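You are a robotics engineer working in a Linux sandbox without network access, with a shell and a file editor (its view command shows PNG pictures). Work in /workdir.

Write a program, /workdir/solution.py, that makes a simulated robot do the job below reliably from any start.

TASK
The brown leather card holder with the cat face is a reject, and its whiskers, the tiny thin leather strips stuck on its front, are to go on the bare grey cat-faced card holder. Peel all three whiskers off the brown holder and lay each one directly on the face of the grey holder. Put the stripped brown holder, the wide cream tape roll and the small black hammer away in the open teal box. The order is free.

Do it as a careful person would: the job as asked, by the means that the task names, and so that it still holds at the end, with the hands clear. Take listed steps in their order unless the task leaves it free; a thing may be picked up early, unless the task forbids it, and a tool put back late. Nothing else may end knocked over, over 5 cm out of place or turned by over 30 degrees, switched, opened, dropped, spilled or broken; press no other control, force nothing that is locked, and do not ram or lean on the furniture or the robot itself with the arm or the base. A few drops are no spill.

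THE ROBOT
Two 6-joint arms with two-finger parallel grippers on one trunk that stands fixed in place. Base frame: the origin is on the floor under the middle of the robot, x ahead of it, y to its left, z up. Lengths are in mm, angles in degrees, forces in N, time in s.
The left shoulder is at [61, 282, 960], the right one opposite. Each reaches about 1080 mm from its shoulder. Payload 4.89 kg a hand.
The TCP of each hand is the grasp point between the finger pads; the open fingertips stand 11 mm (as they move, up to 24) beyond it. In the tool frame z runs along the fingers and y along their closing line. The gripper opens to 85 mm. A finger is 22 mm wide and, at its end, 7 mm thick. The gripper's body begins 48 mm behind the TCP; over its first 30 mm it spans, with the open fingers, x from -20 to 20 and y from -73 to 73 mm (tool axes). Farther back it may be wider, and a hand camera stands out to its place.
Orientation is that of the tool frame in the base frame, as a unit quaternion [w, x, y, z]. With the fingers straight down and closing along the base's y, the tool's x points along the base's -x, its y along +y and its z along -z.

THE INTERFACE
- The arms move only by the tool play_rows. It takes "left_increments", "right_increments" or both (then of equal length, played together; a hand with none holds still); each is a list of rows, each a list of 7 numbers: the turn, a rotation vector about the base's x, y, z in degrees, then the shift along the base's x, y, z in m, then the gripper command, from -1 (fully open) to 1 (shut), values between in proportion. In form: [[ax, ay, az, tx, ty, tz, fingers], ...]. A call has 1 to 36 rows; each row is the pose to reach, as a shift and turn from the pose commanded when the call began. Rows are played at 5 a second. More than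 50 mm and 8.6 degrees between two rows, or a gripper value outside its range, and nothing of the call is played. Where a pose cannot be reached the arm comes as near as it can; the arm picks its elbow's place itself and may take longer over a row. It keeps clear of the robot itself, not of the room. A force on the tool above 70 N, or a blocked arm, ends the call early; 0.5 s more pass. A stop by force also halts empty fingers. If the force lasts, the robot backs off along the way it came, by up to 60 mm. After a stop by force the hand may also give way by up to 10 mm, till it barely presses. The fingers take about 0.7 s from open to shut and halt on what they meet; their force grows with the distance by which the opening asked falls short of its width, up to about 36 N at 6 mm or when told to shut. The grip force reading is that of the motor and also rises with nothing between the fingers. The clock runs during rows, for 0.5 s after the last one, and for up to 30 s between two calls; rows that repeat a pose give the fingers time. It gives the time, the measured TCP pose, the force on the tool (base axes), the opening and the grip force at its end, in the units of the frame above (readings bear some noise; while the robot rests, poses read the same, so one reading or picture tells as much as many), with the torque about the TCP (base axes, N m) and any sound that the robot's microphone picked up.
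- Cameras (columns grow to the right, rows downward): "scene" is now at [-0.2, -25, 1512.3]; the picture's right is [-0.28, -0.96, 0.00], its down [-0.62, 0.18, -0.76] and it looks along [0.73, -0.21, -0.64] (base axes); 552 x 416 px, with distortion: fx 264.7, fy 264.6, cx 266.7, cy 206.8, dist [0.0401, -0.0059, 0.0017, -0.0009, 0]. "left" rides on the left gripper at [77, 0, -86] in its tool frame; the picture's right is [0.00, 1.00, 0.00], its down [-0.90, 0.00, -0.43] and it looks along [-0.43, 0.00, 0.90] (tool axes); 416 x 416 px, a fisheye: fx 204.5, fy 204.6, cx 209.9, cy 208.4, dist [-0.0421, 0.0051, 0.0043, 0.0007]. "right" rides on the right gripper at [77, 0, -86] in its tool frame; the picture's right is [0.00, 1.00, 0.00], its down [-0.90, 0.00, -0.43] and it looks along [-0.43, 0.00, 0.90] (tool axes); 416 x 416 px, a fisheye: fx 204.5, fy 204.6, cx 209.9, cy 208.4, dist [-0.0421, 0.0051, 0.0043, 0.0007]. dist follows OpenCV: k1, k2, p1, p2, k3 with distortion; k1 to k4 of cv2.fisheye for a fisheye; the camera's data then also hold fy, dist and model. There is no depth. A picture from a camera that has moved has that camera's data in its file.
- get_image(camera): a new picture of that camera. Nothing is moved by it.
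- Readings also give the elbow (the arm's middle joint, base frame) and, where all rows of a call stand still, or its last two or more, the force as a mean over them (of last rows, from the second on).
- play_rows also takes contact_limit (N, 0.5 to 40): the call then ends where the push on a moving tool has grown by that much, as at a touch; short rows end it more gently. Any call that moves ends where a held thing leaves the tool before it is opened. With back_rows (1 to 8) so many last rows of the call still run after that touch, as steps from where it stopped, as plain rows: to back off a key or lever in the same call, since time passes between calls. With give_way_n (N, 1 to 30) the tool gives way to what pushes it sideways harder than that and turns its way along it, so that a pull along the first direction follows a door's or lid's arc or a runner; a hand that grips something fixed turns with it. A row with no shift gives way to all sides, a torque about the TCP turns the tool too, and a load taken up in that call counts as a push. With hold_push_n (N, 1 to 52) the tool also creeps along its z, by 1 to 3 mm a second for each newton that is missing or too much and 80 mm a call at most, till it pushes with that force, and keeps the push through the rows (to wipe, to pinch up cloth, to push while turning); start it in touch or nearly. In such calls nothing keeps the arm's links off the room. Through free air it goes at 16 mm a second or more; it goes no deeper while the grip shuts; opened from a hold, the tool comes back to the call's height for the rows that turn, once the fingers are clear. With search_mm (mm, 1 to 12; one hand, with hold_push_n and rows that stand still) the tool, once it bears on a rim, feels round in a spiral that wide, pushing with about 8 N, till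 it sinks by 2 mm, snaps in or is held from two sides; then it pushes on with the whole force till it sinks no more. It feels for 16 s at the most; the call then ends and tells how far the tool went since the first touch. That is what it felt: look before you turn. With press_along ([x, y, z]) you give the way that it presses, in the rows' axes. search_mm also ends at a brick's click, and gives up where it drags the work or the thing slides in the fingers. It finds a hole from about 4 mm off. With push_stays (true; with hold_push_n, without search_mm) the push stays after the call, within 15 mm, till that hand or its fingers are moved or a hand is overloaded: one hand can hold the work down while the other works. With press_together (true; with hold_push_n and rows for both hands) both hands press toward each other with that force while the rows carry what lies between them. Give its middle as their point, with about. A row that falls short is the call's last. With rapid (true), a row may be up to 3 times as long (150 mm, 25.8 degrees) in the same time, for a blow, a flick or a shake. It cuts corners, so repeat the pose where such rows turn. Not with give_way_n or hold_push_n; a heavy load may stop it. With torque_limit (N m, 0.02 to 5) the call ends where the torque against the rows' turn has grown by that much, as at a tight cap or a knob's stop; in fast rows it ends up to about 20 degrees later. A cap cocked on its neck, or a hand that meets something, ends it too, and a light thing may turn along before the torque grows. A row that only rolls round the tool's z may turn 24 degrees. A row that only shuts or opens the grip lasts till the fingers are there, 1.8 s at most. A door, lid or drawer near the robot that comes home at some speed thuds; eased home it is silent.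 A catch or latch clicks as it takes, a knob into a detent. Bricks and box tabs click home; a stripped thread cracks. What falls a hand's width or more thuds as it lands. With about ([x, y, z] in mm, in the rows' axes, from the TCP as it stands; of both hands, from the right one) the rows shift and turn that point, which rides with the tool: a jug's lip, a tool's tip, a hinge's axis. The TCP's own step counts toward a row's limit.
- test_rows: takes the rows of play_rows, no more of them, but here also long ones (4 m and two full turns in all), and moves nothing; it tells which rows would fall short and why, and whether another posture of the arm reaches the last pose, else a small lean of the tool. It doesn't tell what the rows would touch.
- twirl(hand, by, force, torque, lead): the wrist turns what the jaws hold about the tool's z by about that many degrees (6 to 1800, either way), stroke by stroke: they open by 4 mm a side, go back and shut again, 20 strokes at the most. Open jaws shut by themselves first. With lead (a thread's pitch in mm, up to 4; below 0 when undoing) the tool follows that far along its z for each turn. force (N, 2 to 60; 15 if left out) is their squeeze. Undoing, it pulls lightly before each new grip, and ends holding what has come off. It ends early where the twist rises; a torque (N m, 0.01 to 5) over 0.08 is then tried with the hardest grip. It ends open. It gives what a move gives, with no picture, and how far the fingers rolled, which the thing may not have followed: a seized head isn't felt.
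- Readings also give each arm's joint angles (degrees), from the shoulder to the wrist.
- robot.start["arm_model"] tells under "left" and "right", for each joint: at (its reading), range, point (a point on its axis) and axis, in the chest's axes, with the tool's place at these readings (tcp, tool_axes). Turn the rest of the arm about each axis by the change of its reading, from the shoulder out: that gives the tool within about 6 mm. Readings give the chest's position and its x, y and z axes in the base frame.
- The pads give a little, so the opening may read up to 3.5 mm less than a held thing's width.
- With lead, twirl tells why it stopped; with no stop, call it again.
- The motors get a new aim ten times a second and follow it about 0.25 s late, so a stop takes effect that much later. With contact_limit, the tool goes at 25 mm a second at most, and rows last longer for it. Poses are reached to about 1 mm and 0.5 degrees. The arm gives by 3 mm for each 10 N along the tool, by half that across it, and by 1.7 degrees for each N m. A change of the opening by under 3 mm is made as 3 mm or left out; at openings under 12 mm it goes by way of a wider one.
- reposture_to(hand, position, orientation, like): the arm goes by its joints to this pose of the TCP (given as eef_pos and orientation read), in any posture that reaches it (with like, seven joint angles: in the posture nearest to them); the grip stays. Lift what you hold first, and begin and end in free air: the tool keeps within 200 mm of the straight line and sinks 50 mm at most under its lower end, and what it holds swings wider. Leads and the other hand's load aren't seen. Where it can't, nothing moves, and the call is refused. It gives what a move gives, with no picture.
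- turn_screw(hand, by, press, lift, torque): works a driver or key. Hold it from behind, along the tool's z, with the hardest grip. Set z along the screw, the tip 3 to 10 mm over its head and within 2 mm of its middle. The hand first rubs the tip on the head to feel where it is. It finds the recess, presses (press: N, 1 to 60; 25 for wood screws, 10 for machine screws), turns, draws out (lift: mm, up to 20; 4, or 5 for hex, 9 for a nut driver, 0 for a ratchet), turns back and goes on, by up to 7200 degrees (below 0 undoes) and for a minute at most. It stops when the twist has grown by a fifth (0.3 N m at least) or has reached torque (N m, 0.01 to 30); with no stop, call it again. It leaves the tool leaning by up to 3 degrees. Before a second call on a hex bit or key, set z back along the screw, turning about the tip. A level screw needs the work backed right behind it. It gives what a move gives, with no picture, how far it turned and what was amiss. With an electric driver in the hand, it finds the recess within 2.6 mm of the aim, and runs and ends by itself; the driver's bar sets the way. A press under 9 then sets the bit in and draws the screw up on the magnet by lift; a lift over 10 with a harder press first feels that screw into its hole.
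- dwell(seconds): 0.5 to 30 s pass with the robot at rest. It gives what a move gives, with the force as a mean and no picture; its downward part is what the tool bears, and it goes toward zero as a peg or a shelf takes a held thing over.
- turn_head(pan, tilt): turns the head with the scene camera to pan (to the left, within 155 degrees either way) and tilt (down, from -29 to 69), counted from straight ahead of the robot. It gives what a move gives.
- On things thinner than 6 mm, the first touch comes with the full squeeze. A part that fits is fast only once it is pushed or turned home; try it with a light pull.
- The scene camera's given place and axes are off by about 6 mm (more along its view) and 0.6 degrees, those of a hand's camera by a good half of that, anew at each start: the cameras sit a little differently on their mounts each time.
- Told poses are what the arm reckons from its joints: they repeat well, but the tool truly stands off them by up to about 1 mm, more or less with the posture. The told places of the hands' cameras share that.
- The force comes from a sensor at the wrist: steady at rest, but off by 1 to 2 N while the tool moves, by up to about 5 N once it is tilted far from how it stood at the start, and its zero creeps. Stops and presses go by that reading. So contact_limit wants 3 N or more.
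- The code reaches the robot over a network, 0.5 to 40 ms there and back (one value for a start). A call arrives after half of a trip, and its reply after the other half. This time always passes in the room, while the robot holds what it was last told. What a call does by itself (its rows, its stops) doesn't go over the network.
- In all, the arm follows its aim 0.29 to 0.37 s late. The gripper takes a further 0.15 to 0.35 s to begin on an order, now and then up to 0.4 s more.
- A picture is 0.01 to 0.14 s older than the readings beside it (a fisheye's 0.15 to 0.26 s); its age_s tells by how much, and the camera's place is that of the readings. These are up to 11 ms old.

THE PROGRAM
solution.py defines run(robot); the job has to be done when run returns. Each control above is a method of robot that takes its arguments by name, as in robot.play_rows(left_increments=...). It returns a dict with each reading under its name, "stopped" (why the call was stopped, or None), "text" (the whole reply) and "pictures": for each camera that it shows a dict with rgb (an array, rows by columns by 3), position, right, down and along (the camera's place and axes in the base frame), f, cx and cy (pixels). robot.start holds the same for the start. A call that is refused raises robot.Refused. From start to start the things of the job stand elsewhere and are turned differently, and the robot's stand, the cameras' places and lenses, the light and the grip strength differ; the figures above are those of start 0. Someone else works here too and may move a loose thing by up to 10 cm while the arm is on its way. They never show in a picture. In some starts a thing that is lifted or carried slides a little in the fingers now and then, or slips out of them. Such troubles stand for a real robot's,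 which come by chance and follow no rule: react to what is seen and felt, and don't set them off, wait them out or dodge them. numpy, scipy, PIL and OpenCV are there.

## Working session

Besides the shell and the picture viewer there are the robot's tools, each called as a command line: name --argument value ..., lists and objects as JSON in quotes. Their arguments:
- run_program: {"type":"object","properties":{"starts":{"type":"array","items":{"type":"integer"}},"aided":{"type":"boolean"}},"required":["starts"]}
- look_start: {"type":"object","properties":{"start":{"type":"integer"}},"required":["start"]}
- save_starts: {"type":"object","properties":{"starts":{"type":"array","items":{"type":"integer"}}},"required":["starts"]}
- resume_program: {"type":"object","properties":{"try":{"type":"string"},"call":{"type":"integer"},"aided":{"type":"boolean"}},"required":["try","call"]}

Start 0 reads:
time_s: 0.0
left_eef_pos: [623.1, 289.2, 1077.2]
left_orientation: [0.0, 0.0, 1.0, 0.0]
left_wrist_force: [0.0, 0.0, 0.0]
left_wrist_torque: [0.0, 0.0, 0.0]
left_width: 85.2
left_grip_force: 0.0
left_joint angles: [-0.3, 10.1, 0.0, 88.5, 98.6, 90.0, -0.3]
left_elbow: [135.0, 413.1, 1378.0]
right_eef_pos: [585.0, -204.0, 1060.3]
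right_orientation: [0.0, -0.001, 1.0, 0.0]
right_wrist_force: [0.0, 0.0, 0.0]
right_wrist_torque: [0.0, 0.0, 0.0]
right_width: 85.2
right_grip_force: 0.0
right_joint angles: [8.7, 9.1, 0.0, 92.2, 101.3, 90.0, 8.7]
right_elbow: [126.1, -403.0, 1379.8]
chest position: [-0.0, -0.2, 960.2]
chest axes: [[1.0, 0.0, 0.0], [0.0, 1.0, 0.0], [0.0, 0.0, 1.0]]
head pan, tilt: [-16.2, 40.1]
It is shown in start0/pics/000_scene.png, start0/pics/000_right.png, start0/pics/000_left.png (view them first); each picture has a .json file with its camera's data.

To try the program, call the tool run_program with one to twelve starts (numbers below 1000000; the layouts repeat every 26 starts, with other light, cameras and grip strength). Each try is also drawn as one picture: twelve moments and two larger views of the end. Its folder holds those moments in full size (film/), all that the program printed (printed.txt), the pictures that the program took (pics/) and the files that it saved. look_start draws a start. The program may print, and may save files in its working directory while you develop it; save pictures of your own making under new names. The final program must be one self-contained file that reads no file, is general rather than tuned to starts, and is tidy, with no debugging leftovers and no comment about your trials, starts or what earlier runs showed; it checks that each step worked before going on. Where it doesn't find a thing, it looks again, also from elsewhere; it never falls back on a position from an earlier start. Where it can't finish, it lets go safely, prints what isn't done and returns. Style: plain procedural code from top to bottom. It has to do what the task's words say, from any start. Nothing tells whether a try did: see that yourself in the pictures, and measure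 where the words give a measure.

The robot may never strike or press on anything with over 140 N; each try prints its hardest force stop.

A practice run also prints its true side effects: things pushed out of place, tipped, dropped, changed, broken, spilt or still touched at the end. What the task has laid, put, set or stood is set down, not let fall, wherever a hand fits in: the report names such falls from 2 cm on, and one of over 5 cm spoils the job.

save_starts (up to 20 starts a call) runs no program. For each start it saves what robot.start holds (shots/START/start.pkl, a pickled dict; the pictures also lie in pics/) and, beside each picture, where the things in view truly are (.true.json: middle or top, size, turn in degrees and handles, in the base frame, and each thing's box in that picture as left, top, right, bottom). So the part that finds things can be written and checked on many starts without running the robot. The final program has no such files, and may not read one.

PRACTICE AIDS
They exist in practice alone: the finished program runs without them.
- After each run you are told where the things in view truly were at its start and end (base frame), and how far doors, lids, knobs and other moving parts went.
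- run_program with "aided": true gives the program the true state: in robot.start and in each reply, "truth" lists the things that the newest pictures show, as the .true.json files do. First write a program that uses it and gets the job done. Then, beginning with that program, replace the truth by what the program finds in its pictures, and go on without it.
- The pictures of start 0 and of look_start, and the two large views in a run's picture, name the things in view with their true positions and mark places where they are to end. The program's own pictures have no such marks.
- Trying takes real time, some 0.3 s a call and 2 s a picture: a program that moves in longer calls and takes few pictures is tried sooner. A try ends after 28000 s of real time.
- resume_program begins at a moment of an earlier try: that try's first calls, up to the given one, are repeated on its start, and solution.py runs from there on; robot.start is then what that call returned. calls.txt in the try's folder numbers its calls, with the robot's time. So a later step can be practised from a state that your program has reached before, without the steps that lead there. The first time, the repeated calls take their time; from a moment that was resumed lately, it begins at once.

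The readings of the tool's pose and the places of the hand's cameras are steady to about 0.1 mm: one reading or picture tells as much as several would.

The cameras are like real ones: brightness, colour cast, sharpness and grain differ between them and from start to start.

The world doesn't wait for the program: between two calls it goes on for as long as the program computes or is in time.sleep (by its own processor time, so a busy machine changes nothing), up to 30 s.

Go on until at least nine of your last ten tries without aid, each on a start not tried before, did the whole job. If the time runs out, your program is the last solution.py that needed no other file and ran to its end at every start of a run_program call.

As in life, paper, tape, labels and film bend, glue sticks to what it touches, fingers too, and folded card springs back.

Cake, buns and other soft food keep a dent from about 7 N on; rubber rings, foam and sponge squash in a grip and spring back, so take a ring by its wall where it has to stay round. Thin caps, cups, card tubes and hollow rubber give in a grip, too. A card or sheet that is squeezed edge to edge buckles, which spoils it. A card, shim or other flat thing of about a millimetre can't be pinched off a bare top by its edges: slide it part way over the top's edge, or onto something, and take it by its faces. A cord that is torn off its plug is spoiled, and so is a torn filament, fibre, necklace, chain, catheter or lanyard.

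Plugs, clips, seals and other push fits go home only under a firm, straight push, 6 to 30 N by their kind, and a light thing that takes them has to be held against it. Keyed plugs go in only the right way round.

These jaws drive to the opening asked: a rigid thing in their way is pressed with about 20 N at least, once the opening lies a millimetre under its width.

```bash
cd /workdir; ls -laR . | head -50; for f in start0/pics/*.json; do echo $f; cat $f; echo; done; nproc; python3 -V; pip list 2>/dev/null
```

```text
.:
total 16
drwxr-xr-x  4 agent agent 4096 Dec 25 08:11 .
drwxr-xr-x 22 root  root  4096 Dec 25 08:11 ..
drwxr-xr-x  2 agent agent 4096 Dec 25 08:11 pics
drwxr-xr-x  3 agent agent 4096 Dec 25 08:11 start0

./pics:
total 8
drwxr-xr-x 2 agent agent 4096 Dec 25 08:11 .
drwxr-xr-x 4 agent agent 4096 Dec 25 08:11 ..

./start0:
total 12
drwxr-xr-x 3 agent agent 4096 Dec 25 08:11 .
drwxr-xr-x 4 agent agent 4096 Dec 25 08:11 ..
drwxr-xr-x 2 agent agent 4096 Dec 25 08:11 pics

./start0/pics:
total 896
drwxr-xr-x 2 agent agent   4096 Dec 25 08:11 .
drwxr-xr-x 3 agent agent   4096 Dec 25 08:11 ..
-rw-r--r-- 1 agent agent    267 Jan  1  1970 000_left.json
-rw-r--r-- 1 agent agent 247532 Jan  1  1970 000_left.png
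-rw-r--r-- 1 agent agent    271 Jan  1  1970 000_right.json
-rw-r--r-- 1 agent agent 258056 Jan  1  1970 000_right.png
-rw-r--r-- 1 agent agent    275 Jan  1  1970 000_scene.json
-rw-r--r-- 1 agent agent 381537 Jan  1  1970 000_scene.png
start0/pics/000_left.json
{"position": [545.1, 289.5, 1163.7], "right": [-0.0007, 1.0, -0.0], "down": [0.9029, 0.0006, 0.4298], "along": [0.4298, 0.0003, -0.9029], "f": 204.5, "cx": 209.9, "cy": 208.4, "fy": 204.6, "dist": [-0.0421, 0.0051, 0.0043, 0.0007], "model": "fisheye", "age_s": 0.161}
start0/pics/000_right.json
{"position": [508.5, -204.4, 1147.5], "right": [-0.0009, 1.0, -0.0002], "down": [0.9032, 0.0009, 0.4292], "along": [0.4292, 0.0001, -0.9032], "f": 204.5, "cx": 209.9, "cy": 208.4, "fy": 204.6, "dist": [-0.0421, 0.0051, 0.0043, 0.0007], "model": "fisheye", "age_s": 0.217}
start0/pics/000_scene.json
{"position": [-0.2, -25.0, 1512.3], "right": [-0.2795, -0.9601, 0.0], "down": [-0.6186, 0.1801, -0.7648], "along": [0.7343, -0.2138, -0.6443], "f": 264.7, "cx": 266.7, "cy": 206.8, "fy": 264.6, "dist": [0.0401, -0.0059, 0.0017, -0.0009, 0], "model": "radial", "age_s": 0.022}
2
Python 3.13.15
```

View /workdir/start0/pics/000_scene.png

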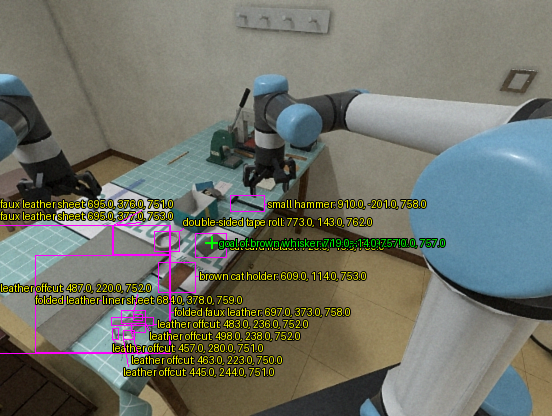

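View /workdir/start0/pics/000_right.png

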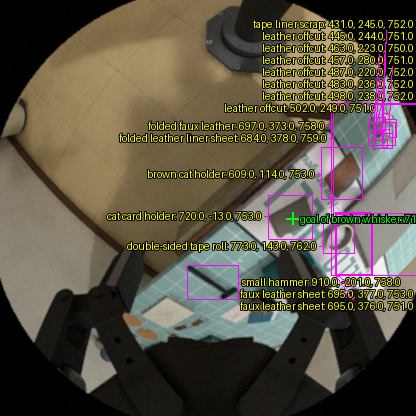

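View /workdir/start0/pics/000_left.png

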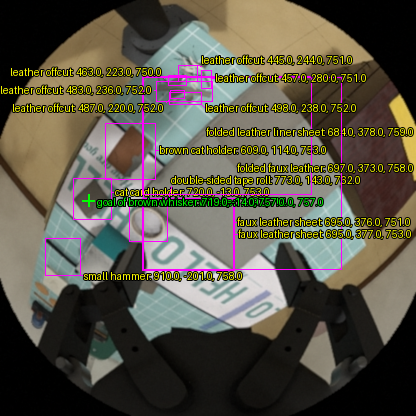

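save_starts --starts '[0,1,2,3,4,5,6,7,8,9,10,11,12]'

```text
shots/0: start.pkl, pics/000_scene.true.json, pics/000_right.true.json, pics/000_left.true.json
shots/1: start.pkl, pics/000_scene.true.json, pics/000_right.true.json, pics/000_left.true.json
shots/2: start.pkl, pics/000_scene.true.json, pics/000_right.true.json, pics/000_left.true.json
shots/3: start.pkl, pics/000_scene.true.json, pics/000_right.true.json, pics/000_left.true.json
shots/4: start.pkl, pics/000_scene.true.json, pics/000_right.true.json, pics/000_left.true.json
shots/5: start.pkl, pics/000_scene.true.json, pics/000_right.true.json, pics/000_left.true.json
shots/6: start.pkl, pics/000_scene.true.json, pics/000_right.true.json, pics/000_left.true.json
shots/7: start.pkl, pics/000_scene.true.json, pics/000_right.true.json, pics/000_left.true.json
shots/8: start.pkl, pics/000_scene.true.json, pics/000_right.true.json, pics/000_left.true.json
shots/9: start.pkl, pics/000_scene.true.json, pics/000_right.true.json, pics/000_left.true.json
shots/10: start.pkl, pics/000_scene.true.json, pics/000_right.true.json, pics/000_left.true.json
shots/11: start.pkl, pics/000_scene.true.json, pics/000_right.true.json, pics/000_left.true.json
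shots/12: start.pkl, pics/000_scene.true.json, pics/000_right.true.json, pics/000_left.true.json
```

save_starts --starts '[13,14,15,16,17,18,19,20,21,22,23,24,25]'

```text
shots/13: start.pkl, pics/000_scene.true.json, pics/000_right.true.json, pics/000_left.true.json
shots/14: start.pkl, pics/000_scene.true.json, pics/000_right.true.json, pics/000_left.true.json
shots/15: start.pkl, pics/000_scene.true.json, pics/000_right.true.json, pics/000_left.true.json
shots/16: start.pkl, pics/000_scene.true.json, pics/000_right.true.json, pics/000_left.true.json
shots/17: start.pkl, pics/000_scene.true.json, pics/000_right.true.json, pics/000_left.true.json
shots/18: start.pkl, pics/000_scene.true.json, pics/000_right.true.json, pics/000_left.true.json
shots/19: start.pkl, pics/000_scene.true.json, pics/000_right.true.json, pics/000_left.true.json
shots/20: start.pkl, pics/000_scene.true.json, pics/000_right.true.json, pics/000_left.true.json
shots/21: start.pkl, pics/000_scene.true.json, pics/000_right.true.json, pics/000_left.true.json
shots/22: start.pkl, pics/000_scene.true.json, pics/000_right.true.json, pics/000_left.true.json
shots/23: start.pkl, pics/000_scene.true.json, pics/000_right.true.json, pics/000_left.true.json
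shots/24: start.pkl, pics/000_scene.true.json, pics/000_right.true.json, pics/000_left.true.json
shots/25: start.pkl, pics/000_scene.true.json, pics/000_right.true.json, pics/000_left.true.json
```

```bash
cd /workdir; ls -R shots/0; cat shots/0/pics/000_scene.true.json; echo; python3 -c "
import pickle,pprint
d=pickle.load(open('shots/0/start.pkl','rb'))
for k,v in d.items():
    if k=='pictures':
        for c,p in v.items(): print(c,{a:(b if a!='rgb' else b.shape) for a,b in p.items()})
    else: print(k,':',v)
"; python3 -c "import cv2,scipy,numpy;print(cv2.__version__,scipy.__version__,numpy.__version__)"; python3 -c "import matplotlib"
```

```text
shots/0:
pics
start.pkl

shots/0/pics:
000_left.json
000_left.png
000_left.true.json
000_right.json
000_right.png
000_right.true.json
000_scene.json
000_scene.png
000_scene.true.json
{"time_s": 0.0, "things": [{"name": "cat card holder", "centre": [720.0, -13.0, 753.0], "size": [102.0, 75.0, 7.0], "yaw": -59.0, "tilt": 0, "foot_top_z": [750.0, 757.0], "box": [195, 233, 226, 257]}, {"name": "brown cat holder", "centre": [609.0, 114.0, 753.0], "size": [102.0, 75.0, 7.0], "yaw": -45.0, "tilt": 0, "foot_top_z": [750.0, 757.0], "box": [158, 262, 195, 292]}, {"name": "double-sided tape roll", "centre": [773.0, 143.0, 762.0], "size": [88.0, 88.0, 19.0], "yaw": -45.0, "tilt": 3, "foot_top_z": [750.0, 774.0], "box": [154, 231, 179, 251]}, {"name": "small hammer", "centre": [910.0, -201.0, 758.0], "size": [160.0, 55.0, 17.0], "yaw": -134.0, "tilt": 0, "foot_top_z": [749.0, 767.0], "box": [230, 195, 264, 211]}, {"name": "folded leather liner sheet", "centre": [684.0, 378.0, 759.0], "corners": [[918.0, 362.0, 762.0], [661.0, 619.0, 759.0], [446.0, 404.0, 758.0], [696.0, 139.0, 761.0]], "top_z": 766.0, "own_corners": [[446.0, 404.0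, 758.0], [448.0, 400.0, 757.0], [664.0, 616.0, 757.0], [661.0, 619.0, 759.0]], "lies_open": 0.52, "box": [35, 255, 169, 352]}, {"name": "folded faux leather", "centre": [697.0, 373.0, 758.0], "corners": [[922.0, 358.0, 762.0], [661.0, 619.0, 761.0], [447.0, 399.0, 754.0], [699.0, 136.0, 761.0]], "top_z": 768.0, "own_corners": [[565.0, 293.0, 761.0], [447.0, 399.0, 754.0], [664.0, 616.0, 755.0], [661.0, 619.0, 761.0]], "lies_open": 0.59, "box": [-2, 225, 170, 353]}, {"name": "faux leather sheet", "centre": [695.0, 377.0, 753.0], "corners": [[928.0, 352.0, 753.0], [667.0, 613.0, 753.0], [462.0, 408.0, 753.0], [722.0, 136.0, 753.0]], "top_z": 753.0, "own_corners": [[462.0, 408.0, 753.0], [722.0, 136.0, 753.0], [928.0, 352.0, 753.0], [667.0, 613.0, 753.0]], "lies_open": 1.0, "box": [112, 225, 169, 254]}, {"name": "faux leather sheet", "centre": [695.0, 376.0, 751.0], "corners": [[930.0, 350.0, 751.0], [667.0, 613.0, 751.0], [463.0, 409.0, 751.0], [722.0, 132.0, 751.0]], "top_z": 751.0, "own_corners": [[463.0, 409.0, 751.0], [722.0, 132.0, 751.0], [930.0, 350.0, 751.0], [667.0, 613.0, 751.0]], "lies_open": 1.0, "box": [113, 225, 170, 255]}, {"name": "leather offcut", "centre": [502.0, 249.0, 751.0], "size": [16.0, 14.0, 3.0], "yaw": -45.0, "tilt": 12, "foot_top_z": [748.0, 754.0]}, {"name": "leather offcut", "centre": [498.0, 238.0, 752.0], "size": [62.0, 32.0, 3.0], "yaw": -45.0, "tilt": 2, "foot_top_z": [749.0, 755.0], "box": [121, 310, 145, 323]}, {"name": "leather offcut", "centre": [483.0, 236.0, 752.0], "size": [73.0, 100.0, 7.0], "yaw": -45.0, "tilt": 3, "foot_top_z": [745.0, 760.0], "box": [111, 317, 153, 325]}, {"name": "leather offcut", "centre": [487.0, 220.0, 752.0], "size": [28.0, 25.0, 5.0], "yaw": -45.0, "tilt": 4, "foot_top_z": [748.0, 756.0], "box": [133, 314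, 142, 320]}, {"name": "leather offcut", "centre": [457.0, 280.0, 751.0], "size": [23.0, 43.0, 2.0], "yaw": -45.0, "tilt": 0, "foot_top_z": [750.0, 752.0], "box": [112, 328, 118, 339]}, {"name": "leather offcut", "centre": [463.0, 223.0, 750.0], "size": [34.0, 22.0, 1.0], "yaw": -45.0, "tilt": 0, "foot_top_z": [750.0, 751.0], "box": [131, 323, 145, 332]}, {"name": "leather offcut", "centre": [445.0, 244.0, 751.0], "size": [9.0, 44.0, 1.0], "yaw": -45.0, "tilt": 0, "foot_top_z": [751.0, 752.0], "box": [123, 330, 134, 339]}, {"name": "tape liner scrap", "centre": [431.0, 245.0, 752.0], "size": [22.0, 19.0, 3.0], "yaw": -45.0, "tilt": 9, "foot_top_z": [749.0, 755.0]}]}
stopped : None
text : time_s: 0.0
left_eef_pos: [623.1, 289.2, 1077.2]
left_orientation: [0.0, 0.0, 1.0, 0.0]
left_wrist_force: [0.0, 0.0, 0.0]
left_wrist_torque: [0.0, 0.0, 0.0]
left_width: 85.2
left_grip_force: 0.0
left_joint angles: [-0.3, 10.1, 0.0, 88.5, 98.6, 90.0, -0.3]
left_elbow: [135.0, 413.1, 1378.0]
right_eef_pos: [585.0, -204.0, 1060.3]
right_orientation: [0.0, -0.001, 1.0, 0.0]
right_wrist_force: [0.0, 0.0, 0.0]
right_wrist_torque: [0.0, 0.0, 0.0]
right_width: 85.2
right_grip_force: 0.0
right_joint angles: [8.7, 9.1, 0.0, 92.2, 101.3, 90.0, 8.7]
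right_elbow: [126.1, -403.0, 1379.8]
chest position: [-0.0, -0.2, 960.2]
chest axes: [[1.0, 0.0, 0.0], [0.0, 1.0, 0.0], [0.0, 0.0, 1.0]]
head pan, tilt: [-16.2, 40.1]
time_s : 0.0
left_eef_pos : [623.1, 289.2, 1077.2]
left_orientation : [0.0, 0.0, 1.0, 0.0]
left_wrist_force : [0.0, 0.0, 0.0]
left_wrist_torque : [0.0, 0.0, 0.0]
left_width : 85.2
left_grip_force : 0.0
left_joint angles : [-0.3, 10.1, 0.0, 88.5, 98.6, 90.0, -0.3]
left_elbow : [135.0, 413.1, 1378.0]
right_eef_pos : [585.0, -204.0, 1060.3]
right_orientation : [0.0, -0.001, 1.0, 0.0]
right_wrist_force : [0.0, 0.0, 0.0]
right_wrist_torque : [0.0, 0.0, 0.0]
right_width : 85.2
right_grip_force : 0.0
right_joint angles : [8.7, 9.1, 0.0, 92.2, 101.3, 90.0, 8.7]
right_elbow : [126.1, -403.0, 1379.8]
chest position : [-0.0, -0.2, 960.2]
chest axes : [[1.0, 0.0, 0.0], [0.0, 1.0, 0.0], [0.0, 0.0, 1.0]]
head pan, tilt : [-16.2, 40.1]
scene {'position': array([-2.0000e-01, -2.5000e+01,  1.5123e+03]), 'right': array([-0.2795, -0.9601,  0.    ]), 'down': array([-0.6186,  0.1801, -0.7648]), 'along': array([ 0.7343, -0.2138, -0.6443]), 'f': 264.7, 'cx': 266.7, 'cy': 206.8, 'fy': 264.6, 'dist': array([ 0.0401, -0.0059,  0.0017, -0.0009,  0.    ]), 'model': 'radial', 'age_s': 0.022, 'rgb': (416, 552, 3)}
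right {'position': array([ 508.5, -204.4, 1147.5]), 'right': array([-9.e-04,  1.e+00, -2.e-04]), 'down': array([9.032e-01, 9.000e-04, 4.292e-01]), 'along': array([ 4.292e-01,  1.000e-04, -9.032e-01]), 'f': 204.5, 'cx': 209.9, 'cy': 208.4, 'fy': 204.6, 'dist': array([-0.0421,  0.0051,  0.0043,  0.0007]), 'model': 'fisheye', 'age_s': 0.217, 'rgb': (416, 416, 3)}
left {'position': array([ 545.1,  289.5, 1163.7]), 'right': array([-7.e-04,  1.e+00, -0.e+00]), 'down': array([9.029e-01, 6.000e-04, 4.298e-01]), 'along': array([ 4.298e-01,  3.000e-04, -9.029e-01]), 'f': 204.5, 'cx': 209.9, 'cy': 208.4, 'fy': 204.6, 'dist': array([-0.0421,  0.0051,  0.0043,  0.0007]), 'model': 'fisheye', 'age_s': 0.161, 'rgb': (416, 416, 3)}
arm_model : {'left': {'at': [-0.33, 10.14, 0.0, 88.53, 98.64, 90.01, -0.29], 'range': [[-170.0, 170.0], [-95.0, 112.0], [0.0, 0.0], [2.0, 164.0], [-66.0, 273.0], [-170.0, 170.0], [-175.0, 175.0]], 'point': [[60.0, 420.0, 0.0], [60.8, 282.0, 0.0], [60.8, 282.0, 0.0], [134.8, 413.4, 418.4], [522.4, 415.7, 359.3], [523.1, 288.7, 359.3], [623.0, 289.3, 259.3]], 'axis': [[0.0, 0.0, -1.0], [-0.0058, 1.0, 0.0], [0.0, 0.0, 0.0], [-0.0058, 1.0, 0.0], [0.0058, -1.0, 0.0], [1.0, 0.0058, -0.0005], [0.0005, -0.0002, 1.0]], 'slides': [False, False, False, False, False, False, False], 'tcp': [623.0, 289.3, 117.2], 'tool_axes': [[-1.0, -0.0008, 0.0005], [-0.0008, 1.0, 0.0002], [-0.0005, 0.0002, -1.0]]}, 'right': {'at': [8.71, 9.12, 0.0, 92.21, 101.3, 90.01, 8.66], 'range': [[-170.0, 170.0], [-95.0, 112.0], [0.0, 0.0], [2.0, 164.0], [-66.0, 273.0], [-170.0, 170.0], [-175.0, 175.0]], 'point': [[60.0, -420.0, 0.0], [39.1, -283.6, 0.0], [39.1, -283.6, 0.0], [125.6, -402.9, 419.6], [505.5, -344.7, 342.6], [486.2, -219.1, 342.6], [585.0, -204.0, 242.5]], 'axis': [[0.0, 0.0, 1.0], [-0.1515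, 0.9885, 0.0], [0.0, 0.0, 0.0], [-0.1515, 0.9885, 0.0], [0.1515, -0.9885, 0.0], [-0.9885, -0.1515, 0.0006], [-0.0006, -0.0002, -1.0]], 'slides': [False, False, False, False, False, False, False], 'tcp': [584.9, -204.0, 100.5], 'tool_axes': [[-1.0, -0.001, 0.0006], [-0.001, 1.0, -0.0002], [-0.0006, -0.0002, -1.0]]}}
4.12.0 1.16.1 2.3.5Traceback (most recent call last):
  File "<string>", line 1, in <module>
    import matplotlib
ModuleNotFoundError: No module named 'matplotlib'
```

```bash
cd /workdir; cat shots/0/pics/000_right.true.json | python3 -m json.tool --compact | cut -c1-1500; python3 -c "
import json
for s in range(26):
    T={}
    for c in ['scene','left','right']:
        for t in json.load(open(f'shots/{s}/pics/000_{c}.true.json'))['things']:
            T[t['name']]=t
    print(s,[(k[:9],T[k]['centre'],T[k]['yaw']) for k in ['cat card holder','brown cat holder','double-sided tape roll','small hammer'] if k in T])
    if s==0 or set(T)!=S: print(set(T))
    S=set(T)
"
python3 -c "
import cv2
im=cv2.imread('shots/0/pics/000_scene.png')
cv2.imwrite('v.png',cv2.resize(im,None,fx=2.5,fy=2.5,interpolation=cv2.INTER_CUBIC))
im=cv2.imread('shots/0/pics/000_left.png');im2=cv2.imread('shots/0/pics/000_right.png')
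cv2.imwrite('v2.png',cv2.resize(cv2.hconcat([im,im2]),None,fx=2,fy=2,interpolation=cv2.INTER_CUBIC))
"
```

```text
{"time_s":0.0,"things":[{"name":"cat card holder","centre":[720.0,-13.0,753.0],"size":[102.0,75.0,7.0],"yaw":-59.0,"tilt":0,"foot_top_z":[750.0,757.0],"box":[268,195,312,239]},{"name":"brown cat holder","centre":[609.0,114.0,753.0],"size":[102.0,75.0,7.0],"yaw":-45.0,"tilt":0,"foot_top_z":[750.0,757.0],"box":[321,147,362,199]},{"name":"double-sided tape roll","centre":[773.0,143.0,762.0],"size":[88.0,88.0,19.0],"yaw":-45.0,"tilt":3,"foot_top_z":[750.0,774.0],"box":[323,220,354,253]},{"name":"small hammer","centre":[910.0,-201.0,758.0],"size":[160.0,55.0,17.0],"yaw":-134.0,"tilt":0,"foot_top_z":[749.0,767.0],"box":[187,265,238,299]},{"name":"folded leather liner sheet","centre":[684.0,378.0,759.0],"corners":[[918.0,362.0,762.0],[661.0,619.0,759.0],[446.0,404.0,758.0],[696.0,139.0,761.0]],"top_z":766.0,"own_corners":[[446.0,404.0,758.0],[448.0,400.0,757.0],[664.0,616.0,757.0],[661.0,619.0,759.0]],"lies_open":0.52,"box":[333,104,426,213]},{"name":"folded faux leather","centre":[697.0,373.0,758.0],"corners":[[922.0,358.0,762.0],[661.0,619.0,761.0],[447.0,399.0,754.0],[699.0,136.0,761.0]],"top_z":768.0,"own_corners":[[565.0,293.0,761.0],[447.0,399.0,754.0],[664.0,616.0,755.0],[661.0,619.0,761.0]],"lies_open":0.59,"box":[331,103,426,275]},{"name":"faux leather sheet","centre":[695.0,377.0,753.0],"corners":[[928.0,352.0,753.0],[667.0,613.0,753.0],[462.0,408.0,753.0],[722.0,136.0,753.0]],"top_z":753.0,"own_corners":[[462.0,408.0,753.0],[722.0,136.0,753.0],[928.0,352.0,753.0],[667.0,6
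0 [('cat card ', [720.0, -13.0, 753.0], -59.0), ('brown cat', [609.0, 114.0, 753.0], -45.0), ('double-si', [773.0, 143.0, 762.0], -45.0), ('small ham', [910.0, -201.0, 758.0], -134.0)]
{'faux leather sheet', 'double-sided tape roll', 'tape liner scrap', 'brown cat holder', 'folded faux leather', 'folded leather liner sheet', 'cat card holder', 'small hammer', 'leather offcut'}
1 [('cat card ', [650.0, -155.0, 753.0], -59.0), ('brown cat', [538.0, -27.0, 753.0], -45.0), ('double-si', [703.0, 1.0, 762.0], -45.0), ('small ham', [850.0, -360.0, 758.0], -78.0)]
{'faux leather sheet', 'double-sided tape roll', 'thread wisp', 'tape liner scrap', 'brown cat holder', 'folded faux leather', 'folded leather liner sheet', 'cat card holder', 'small hammer', 'leather offcut'}
2 [('cat card ', [685.0, -119.0, 753.0], -59.0), ('brown cat', [574.0, 8.0, 753.0], -45.0), ('double-si', [738.0, 37.0, 762.0], -45.0), ('small ham', [823.0, -289.0, 758.0], -149.0)]
3 [('cat card ', [350.0, -469.0, 753.0], -104.0), ('brown cat', [361.0, -300.0, 753.0], -90.0), ('double-si', [498.0, -396.0, 762.0], -90.0), ('small ham', [286.0, -677.0, 758.0], 78.0)]
{'double-sided tape roll', 'thread wisp', 'tape liner scrap', 'gift box', 'brown cat holder', 'folded leather liner sheet', 'cat card holder', 'small hammer', 'leather offcut'}
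4 [('cat card ', [720.0, -84.0, 753.0], -59.0), ('brown cat', [609.0, 43.0, 753.0], -45.0), ('double-si', [773.0, 72.0, 762.0], -45.0), ('small ham', [944.0, -326.0, 758.0], -111.0)]
{'double-sided tape roll', 'thread wisp', 'tape liner scrap', 'leather sliver', 'brown cat holder', 'cat card holder', 'small hammer', 'leather offcut'}
5 [('cat card ', [756.0, -49.0, 753.0], -59.0), ('brown cat', [645.0, 79.0, 753.0], -45.0), ('double-si', [809.0, 108.0, 762.0], -45.0), ('small ham', [941.0, -238.0, 758.0], 177.0)]
{'faux leather sheet', 'double-sided tape roll', 'tape liner scrap', 'brown cat holder', 'folded faux leather', 'folded leather liner sheet', 'cat card holder', 'small hammer', 'leather offcut'}
6 [('cat card ', [756.0, -119.0, 753.0], -59.0), ('brown cat', [645.0, 8.0, 753.0], -45.0), ('double-si', [809.0, 37.0, 762.0], -45.0), ('small ham', [986.0, -358.0, 758.0], -120.0)]
{'double-sided tape roll', 'thread wisp', 'tape liner scrap', 'brown cat holder', 'folded leather liner sheet', 'cat card holder', 'small hammer', 'leather offcut'}
7 [('cat card ', [720.0, -155.0, 753.0], -59.0), ('brown cat', [609.0, -27.0, 753.0], -45.0), ('double-si', [773.0, 1.0, 762.0], -45.0), ('small ham', [876.0, -359.0, 758.0], -94.0)]
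{'gift box', 'brown cat holder', 'double-sided tape roll', 'cat card holder', 'small hammer', 'leather offcut', 'tape liner scrap'}
8 [('cat card ', [650.0, -84.0, 753.0], -59.0), ('brown cat', [538.0, 43.0, 753.0], -45.0), ('double-si', [703.0, 72.0, 762.0], -45.0), ('small ham', [823.0, -310.0, 758.0], -135.0)]
{'faux leather sheet', 'double-sided tape roll', 'leather sliver', 'brown cat holder', 'folded faux leather', 'folded leather liner sheet', 'cat card holder', 'small hammer', 'leather offcut'}
9 [('cat card ', [650.0, -84.0, 753.0], -59.0), ('brown cat', [538.0, 44.0, 753.0], -45.0), ('double-si', [703.0, 72.0, 762.0], -45.0), ('small ham', [819.0, -269.0, 758.0], -147.0)]
{'faux leather sheet', 'double-sided tape roll', 'tape liner scrap', 'brown cat holder', 'folded faux leather', 'folded leather liner sheet', 'cat card holder', 'small hammer', 'leather offcut'}
10 [('cat card ', [650.0, 58.0, 753.0], -59.0), ('brown cat', [538.0, 185.0, 753.0], -45.0), ('double-si', [702.0, 214.0, 762.0], -45.0), ('small ham', [802.0, -140.0, 758.0], -144.0)]
{'double-sided tape roll', 'thread wisp', 'tape liner scrap', 'leather sliver', 'brown cat holder', 'cat card holder', 'small hammer', 'leather offcut'}
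11 [('cat card ', [756.0, -49.0, 753.0], -59.0), ('brown cat', [645.0, 79.0, 753.0], -45.0), ('double-si', [809.0, 108.0, 762.0], -45.0), ('small ham', [963.0, -214.0, 758.0], -68.0)]
{'faux leather sheet', 'double-sided tape roll', 'thread wisp', 'tape liner scrap', 'brown cat holder', 'folded faux leather', 'folded leather liner sheet', 'cat card holder', 'small hammer', 'leather offcut'}
12 [('cat card ', [685.0, 22.0, 753.0], -59.0), ('brown cat', [574.0, 150.0, 753.0], -45.0), ('double-si', [738.0, 178.0, 762.0], -45.0), ('small ham', [835.0, -199.0, 758.0], -75.0)]
{'faux leather sheet', 'double-sided tape roll', 'tape liner scrap', 'brown cat holder', 'folded faux leather', 'folded leather liner sheet', 'cat card holder', 'small hammer', 'leather offcut'}
13 [('cat card ', [685.0, 22.0, 753.0], -59.0), ('brown cat', [574.0, 150.0, 753.0], -45.0), ('double-si', [738.0, 178.0, 762.0], -45.0), ('small ham', [876.0, -165.0, 758.0], 19.0)]
14 [('cat card ', [614.0, -119.0, 753.0], -59.0), ('brown cat', [503.0, 8.0, 753.0], -45.0), ('double-si', [667.0, 37.0, 762.0], -45.0), ('small ham', [804.0, -304.0, 758.0], -129.0)]
{'faux leather sheet', 'double-sided tape roll', 'leather sliver', 'gift box', 'brown cat holder', 'folded faux leather', 'folded leather liner sheet', 'cat card holder', 'small hammer', 'leather offcut'}
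15 [('cat card ', [720.0, -84.0, 753.0], -59.0), ('brown cat', [609.0, 43.0, 753.0], -45.0), ('double-si', [773.0, 72.0, 762.0], -45.0), ('small ham', [891.0, -304.0, 758.0], -86.0)]
{'double-sided tape roll', 'thread wisp', 'tape liner scrap', 'brown cat holder', 'folded faux leather', 'folded leather liner sheet', 'cat card holder', 'small hammer', 'leather offcut'}
16 [('cat card ', [650.0, 57.0, 753.0], -59.0), ('brown cat', [538.0, 185.0, 753.0], -45.0), ('double-si', [703.0, 214.0, 762.0], -45.0), ('small ham', [824.0, -154.0, 758.0], -91.0)]
{'faux leather sheet', 'double-sided tape roll', 'tape liner scrap', 'brown cat holder', 'folded faux leather', 'folded leather liner sheet', 'cat card holder', 'small hammer', 'leather offcut'}
17 [('cat card ', [650.0, 57.0, 753.0], -59.0), ('brown cat', [538.0, 185.0, 753.0], -45.0), ('double-si', [703.0, 214.0, 762.0], -45.0), ('small ham', [818.0, -136.0, 758.0], -5.0)]
{'faux leather sheet', 'double-sided tape roll', 'thread wisp', 'tape liner scrap', 'brown cat holder', 'folded faux leather', 'folded leather liner sheet', 'cat card holder', 'small hammer', 'leather offcut'}
18 [('cat card ', [685.0, 22.0, 753.0], -59.0), ('brown cat', [574.0, 150.0, 753.0], -45.0), ('double-si', [738.0, 178.0, 762.0], -45.0), ('small ham', [891.0, -159.0, 758.0], -77.0)]
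{'brown cat holder', 'double-sided tape roll', 'thread wisp', 'cat card holder', 'small hammer', 'leather offcut', 'tape liner scrap'}
19 [('cat card ', [685.0, 93.0, 753.0], -59.0), ('brown cat', [574.0, 220.0, 753.0], -45.0), ('double-si', [738.0, 249.0, 762.0], -45.0), ('small ham', [892.0, -108.0, 758.0], -122.0)]
{'faux leather sheet', 'double-sided tape roll', 'thread wisp', 'tape liner scrap', 'brown cat holder', 'folded faux leather', 'folded leather liner sheet', 'cat card holder', 'small hammer', 'leather offcut'}
20 [('cat card ', [827.0, -49.0, 753.0], -59.0), ('brown cat', [715.0, 79.0, 753.0], -45.0), ('double-si', [879.0, 108.0, 762.0], -45.0), ('small ham', [1040.0, -286.0, 758.0], -157.0)]
21 [('cat card ', [614.0, -49.0, 753.0], -59.0), ('brown cat', [503.0, 79.0, 753.0], -45.0), ('double-si', [667.0, 108.0, 762.0], -45.0), ('small ham', [702.0, -224.0, 758.0], 122.0)]
{'faux leather sheet', 'double-sided tape roll', 'tape liner scrap', 'brown cat holder', 'folded faux leather', 'folded leather liner sheet', 'cat card holder', 'small hammer', 'leather offcut'}
22 [('cat card ', [756.0, 22.0, 753.0], -59.0), ('brown cat', [644.0, 150.0, 753.0], -45.0), ('double-si', [809.0, 179.0, 762.0], -45.0), ('small ham', [927.0, -145.0, 758.0], -124.0)]
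{'double-sided tape roll', 'thread wisp', 'tape liner scrap', 'leather sliver', 'brown cat holder', 'folded leather liner sheet', 'cat card holder', 'small hammer', 'leather offcut'}
23 [('cat card ', [756.0, -49.0, 753.0], -59.0), ('brown cat', [645.0, 79.0, 753.0], -45.0), ('double-si', [809.0, 108.0, 762.0], -45.0), ('small ham', [931.0, -257.0, 758.0], -31.0)]
{'faux leather sheet', 'double-sided tape roll', 'thread wisp', 'tape liner scrap', 'brown cat holder', 'folded faux leather', 'folded leather liner sheet', 'cat card holder', 'small hammer', 'leather offcut'}
24 [('cat card ', [650.0, -84.0, 753.0], -59.0), ('brown cat', [538.0, 43.0, 753.0], -45.0), ('double-si', [703.0, 72.0, 762.0], -45.0), ('small ham', [835.0, -281.0, 758.0], 179.0)]
{'faux leather sheet', 'double-sided tape roll', 'gift box', 'brown cat holder', 'folded faux leather', 'folded leather liner sheet', 'cat card holder', 'small hammer', 'leather offcut'}
25 [('cat card ', [685.0, -49.0, 753.0], -59.0), ('brown cat', [574.0, 79.0, 753.0], -45.0), ('double-si', [738.0, 108.0, 762.0], -45.0), ('small ham', [844.0, -237.0, 758.0], -138.0)]
{'faux leather sheet', 'double-sided tape roll', 'thread wisp', 'tape liner scrap', 'brown cat holder', 'folded faux leather', 'folded leather liner sheet', 'cat card holder', 'small hammer', 'leather offcut'}
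```

View /workdir/v.png

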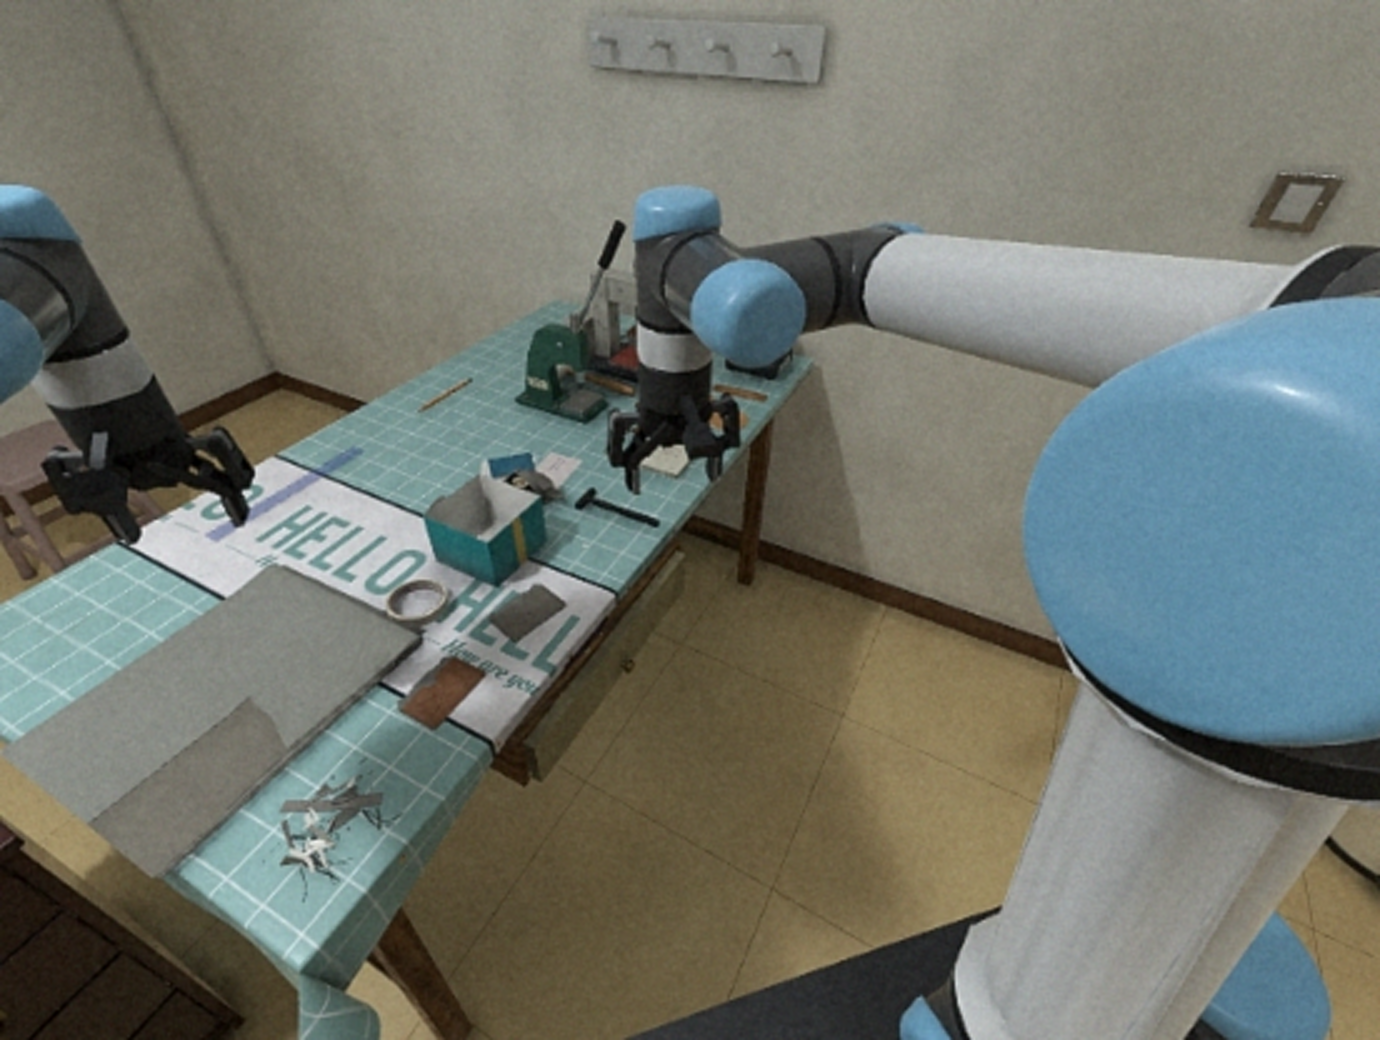

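View /workdir/v2.png

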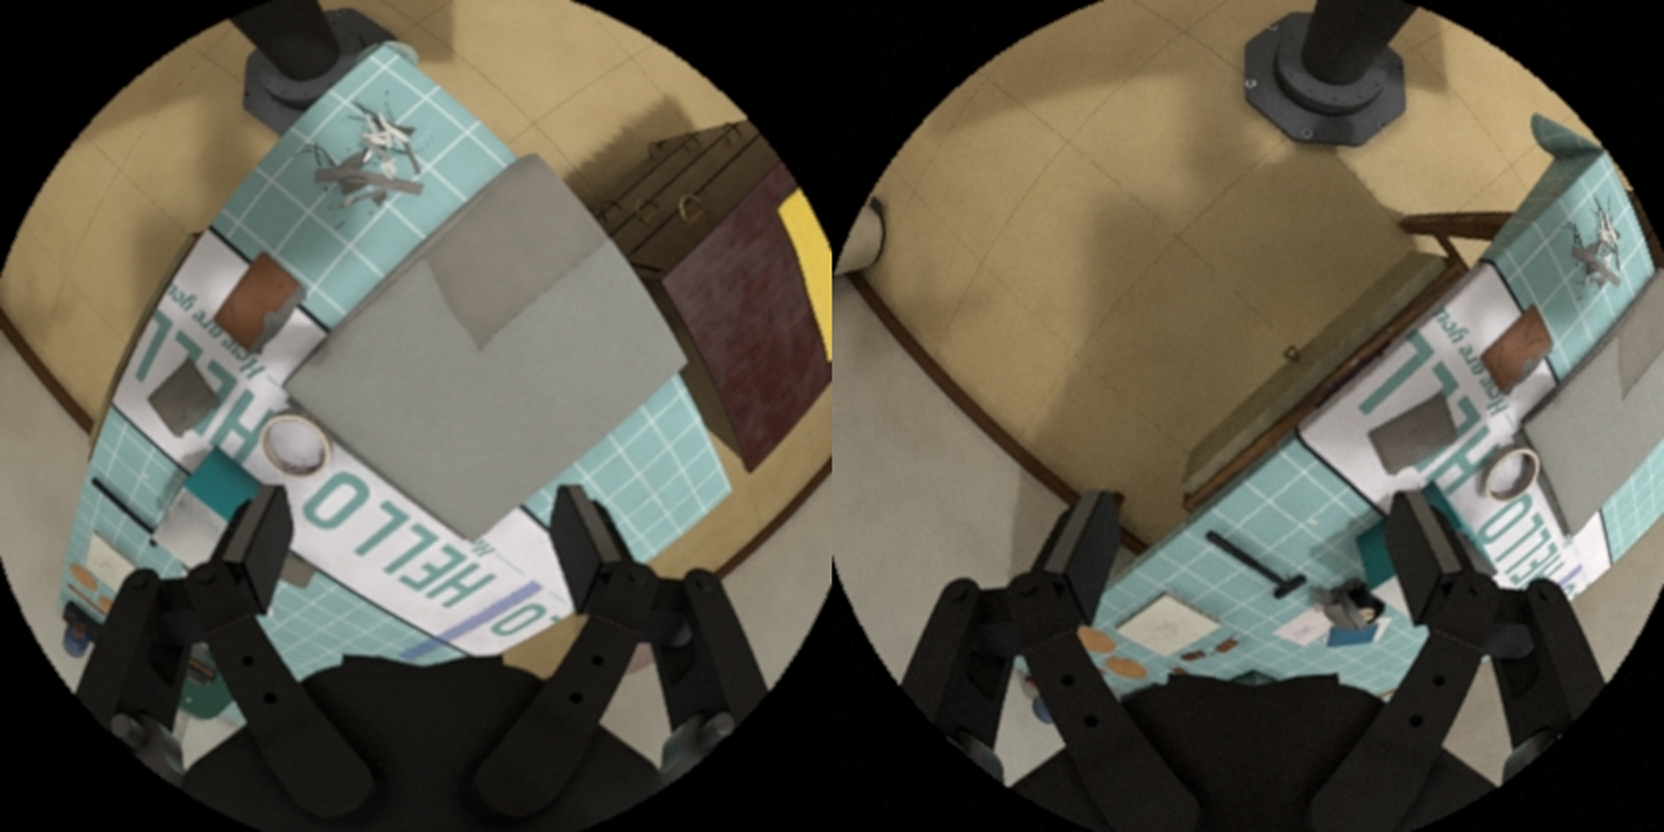

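```bash
cd /workdir; python3 -c "
import cv2,numpy as np,json,pickle
ims=[]
for s in range(26):
    im=cv2.imread(f'shots/{s}/pics/000_scene.png')
    im=cv2.resize(im,None,fx=0.7,fy=0.7,interpolation=cv2.INTER_AREA)
    cv2.putText(im,str(s),(5,20),0,0.7,(0,0,255),2)
    ims.append(im)
    d=pickle.load(open(f'shots/{s}/start.pkl','rb'))
    print(s,d['left_eef_pos'],d['right_eef_pos'],d['head pan, tilt'],d['pictures']['scene']['position'],d['pictures']['scene']['f'],d['pictures']['left']['f'],d['pictures']['left']['rgb'].shape,d['chest position'])
    for t in json.load(open(f'shots/{s}/pics/000_scene.true.json'))['things']:
        if t['name']=='gift box': print(t)
while len(ims)%4: ims.append(ims[0]*0)
M=cv2.vconcat([cv2.hconcat(ims[i:i+4]) for i in range(0,len(ims),4)])
cv2.imwrite('v.png',M[:M.shape[0]*4//7]);cv2.imwrite('v2.png',M[M.shape[0]*4//7:])
"
```

```text
0 [623.1, 289.2, 1077.2] [585.0, -204.0, 1060.3] [-16.2, 40.1] [-2.0000e-01 -2.5000e+01  1.5123e+03] 264.7 204.5 (416, 416, 3) [-0.0, -0.2, 960.2]
1 [552.4, 95.0, 1119.0] [504.6, -244.6, 1138.6] [-1.8, 52.9] [  -8.3   -2.5 1493.7] 285.3 204.5 (416, 416, 3) [-0.0, -0.0, 960.1]
2 [522.6, 202.4, 1109.1] [567.7, -340.5, 1138.8] [-15.9, 45.8] [  -4.5  -23.2 1503.8] 221.2 204.5 (416, 416, 3) [0.1, 0.1, 960.0]
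3 [471.4, -53.6, 1103.4] [348.1, -514.8, 1116.2] [-41.7, 58.4] [ -32.6  -47.5 1486.4] 234.5 204.5 (416, 416, 3) [-0.0, -0.0, 959.9]
{'name': 'gift box', 'top': [485.0, -550.0, 754.0], 'size': [124.0, 124.0], 'yaw': -90.0}
{'name': 'gift box', 'centre': [485.0, -550.0, 798.0], 'size': [131.0, 131.0, 97.0], 'yaw': -90.0, 'tilt': 0, 'foot_top_z': [750.0, 847.0], 'box': [253, 121, 290, 167]}
4 [529.3, 184.5, 1135.1] [582.5, -280.2, 1067.7] [-11.1, 36.4] [   4.2  -17.7 1518.2] 283.9 204.5 (416, 416, 3) [0.0, -0.0, 959.9]
5 [634.8, 288.5, 1107.1] [526.3, -193.4, 1166.0] [13.3, 35.4] [   4.1   21.4 1519.8] 262.0 204.5 (416, 416, 3) [-0.1, -0.1, 959.8]
6 [539.0, 154.3, 1148.1] [506.9, -238.7, 1111.2] [-23.8, 44.6] [  -7.5  -34.6 1505.5] 231.1 204.5 (416, 416, 3) [-0.1, -0.1, 960.0]
7 [540.9, 145.3, 1153.7] [670.9, -322.4, 1087.2] [-2.7, 42.5] [ 1.4000e+00 -4.1000e+00  1.5087e+03] 229.2 204.5 (416, 416, 3) [-0.1, 0.1, 960.0]
{'name': 'gift box', 'centre': [873.0, -117.0, 798.0], 'size': [131.0, 131.0, 97.0], 'yaw': -45.0, 'tilt': 0, 'foot_top_z': [750.0, 847.0], 'box': [262, 171, 300, 209]}
8 [587.0, 180.8, 1125.6] [619.5, -367.5, 1094.7] [-6.1, 43.1] [ 5.0000e-01 -9.2000e+00  1.5077e+03] 234.4 204.5 (416, 416, 3) [0.1, -0.3, 960.1]
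9 [509.5, 233.1, 1157.3] [585.7, -342.3, 1108.4] [-16.4, 40.3] [-3.0000e-01 -2.5200e+01  1.5121e+03] 241.4 204.5 (416, 416, 3) [-0.0, -0.2, 960.1]
10 [492.9, 267.1, 1127.4] [606.4, -121.1, 1087.0] [17.8, 34.8] [   2.5   28.5 1520.8] 205.9 204.5 (416, 416, 3) [-0.0, -0.0, 959.9]
11 [526.0, 293.7, 1139.7] [521.0, -206.9, 1156.1] [9.1, 34.8] [   5.8   14.7 1520.8] 241.4 204.5 (416, 416, 3) [-0.0, 0.1, 960.0]
12 [620.9, 388.5, 1126.6] [541.1, -146.4, 1121.3] [-8.4, 50.0] [  -6.1  -11.8 1497.6] 276.8 204.5 (416, 416, 3) [-0.2, -0.0, 959.8]
13 [576.4, 387.5, 1084.4] [522.0, -204.9, 1121.0] [11.8, 35.5] [   4.6   18.9 1519.6] 231.3 204.5 (416, 416, 3) [0.0, -0.1, 960.0]
14 [535.7, 164.1, 1142.5] [640.7, -330.4, 1120.4] [-19.8, 48.6] [  -8.4  -27.9 1499.2] 254.6 204.5 (416, 416, 3) [-0.0, 0.1, 960.0]
{'name': 'gift box', 'centre': [767.0, -81.0, 798.0], 'size': [131.0, 131.0, 97.0], 'yaw': -45.0, 'tilt': 0, 'foot_top_z': [750.0, 847.0], 'box': [191, 162, 239, 209]}
15 [537.0, 161.0, 1152.5] [510.7, -230.6, 1151.7] [1.8, 40.7] [   2.9    2.9 1511.4] 250.0 204.5 (416, 416, 3) [-0.0, -0.1, 959.9]
16 [532.2, 378.8, 1160.1] [465.2, -89.7, 1161.2] [-10.9, 54.8] [ -11.7  -14.4 1491.1] 210.2 204.5 (416, 416, 3) [-0.1, 0.0, 960.0]
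17 [547.2, 366.2, 1091.9] [470.4, -57.6, 1139.0] [14.8, 38.8] [1.3000e+00 2.3100e+01 1.5144e+03] 230.6 204.5 (416, 416, 3) [0.0, 0.1, 959.8]
18 [502.8, 248.0, 1166.7] [536.2, -164.1, 1091.9] [7.6, 47.5] [  -3.6   11.  1501.1] 247.1 204.5 (416, 416, 3) [-0.1, 0.1, 960.1]
19 [545.5, 376.9, 1112.8] [463.2, -104.6, 1159.3] [9.7, 42.6] [2.0000e-01 1.4800e+01 1.5085e+03] 256.3 204.5 (416, 416, 3) [-0.1, -0.0, 960.0]
20 [528.2, 188.1, 1059.6] [611.0, -304.9, 1145.8] [-2.3, 38.5] [   4.5   -3.7 1514.8] 252.0 204.5 (416, 416, 3) [-0.0, 0.1, 960.1]
21 [532.2, 305.0, 1127.1] [534.3, -170.5, 1143.7] [7.9, 53.1] [  -9.2   10.6 1493.3] 210.8 204.5 (416, 416, 3) [0.1, 0.1, 959.9]
22 [551.1, 392.3, 1145.4] [650.2, -243.3, 1090.3] [-7.5, 43.5] [   0.   -11.4 1507.2] 232.4 204.5 (416, 416, 3) [-0.1, -0.1, 960.0]
23 [515.6, 217.5, 1117.0] [532.3, -175.0, 1164.4] [-17.5, 39.2] [-1.0000e-01 -2.7200e+01  1.5139e+03] 213.1 204.5 (416, 416, 3) [0.0, -0.1, 960.0]
24 [591.2, 247.5, 1156.5] [581.4, -230.1, 1126.1] [3.1, 48.5] [  -3.8    4.5 1499.8] 269.3 204.5 (416, 416, 3) [-0.0, 0.2, 960.2]
{'name': 'gift box', 'centre': [803.0, -46.0, 798.0], 'size': [131.0, 131.0, 97.0], 'yaw': -45.0, 'tilt': 0, 'foot_top_z': [750.0, 847.0], 'box': [267, 150, 315, 200]}
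25 [507.7, 237.0, 1063.1] [515.9, -219.3, 1112.1] [-9.0, 38.5] [   3.4  -14.1 1514.9] 272.5 204.5 (416, 416, 3) [-0.0, -0.0, 959.9]
```

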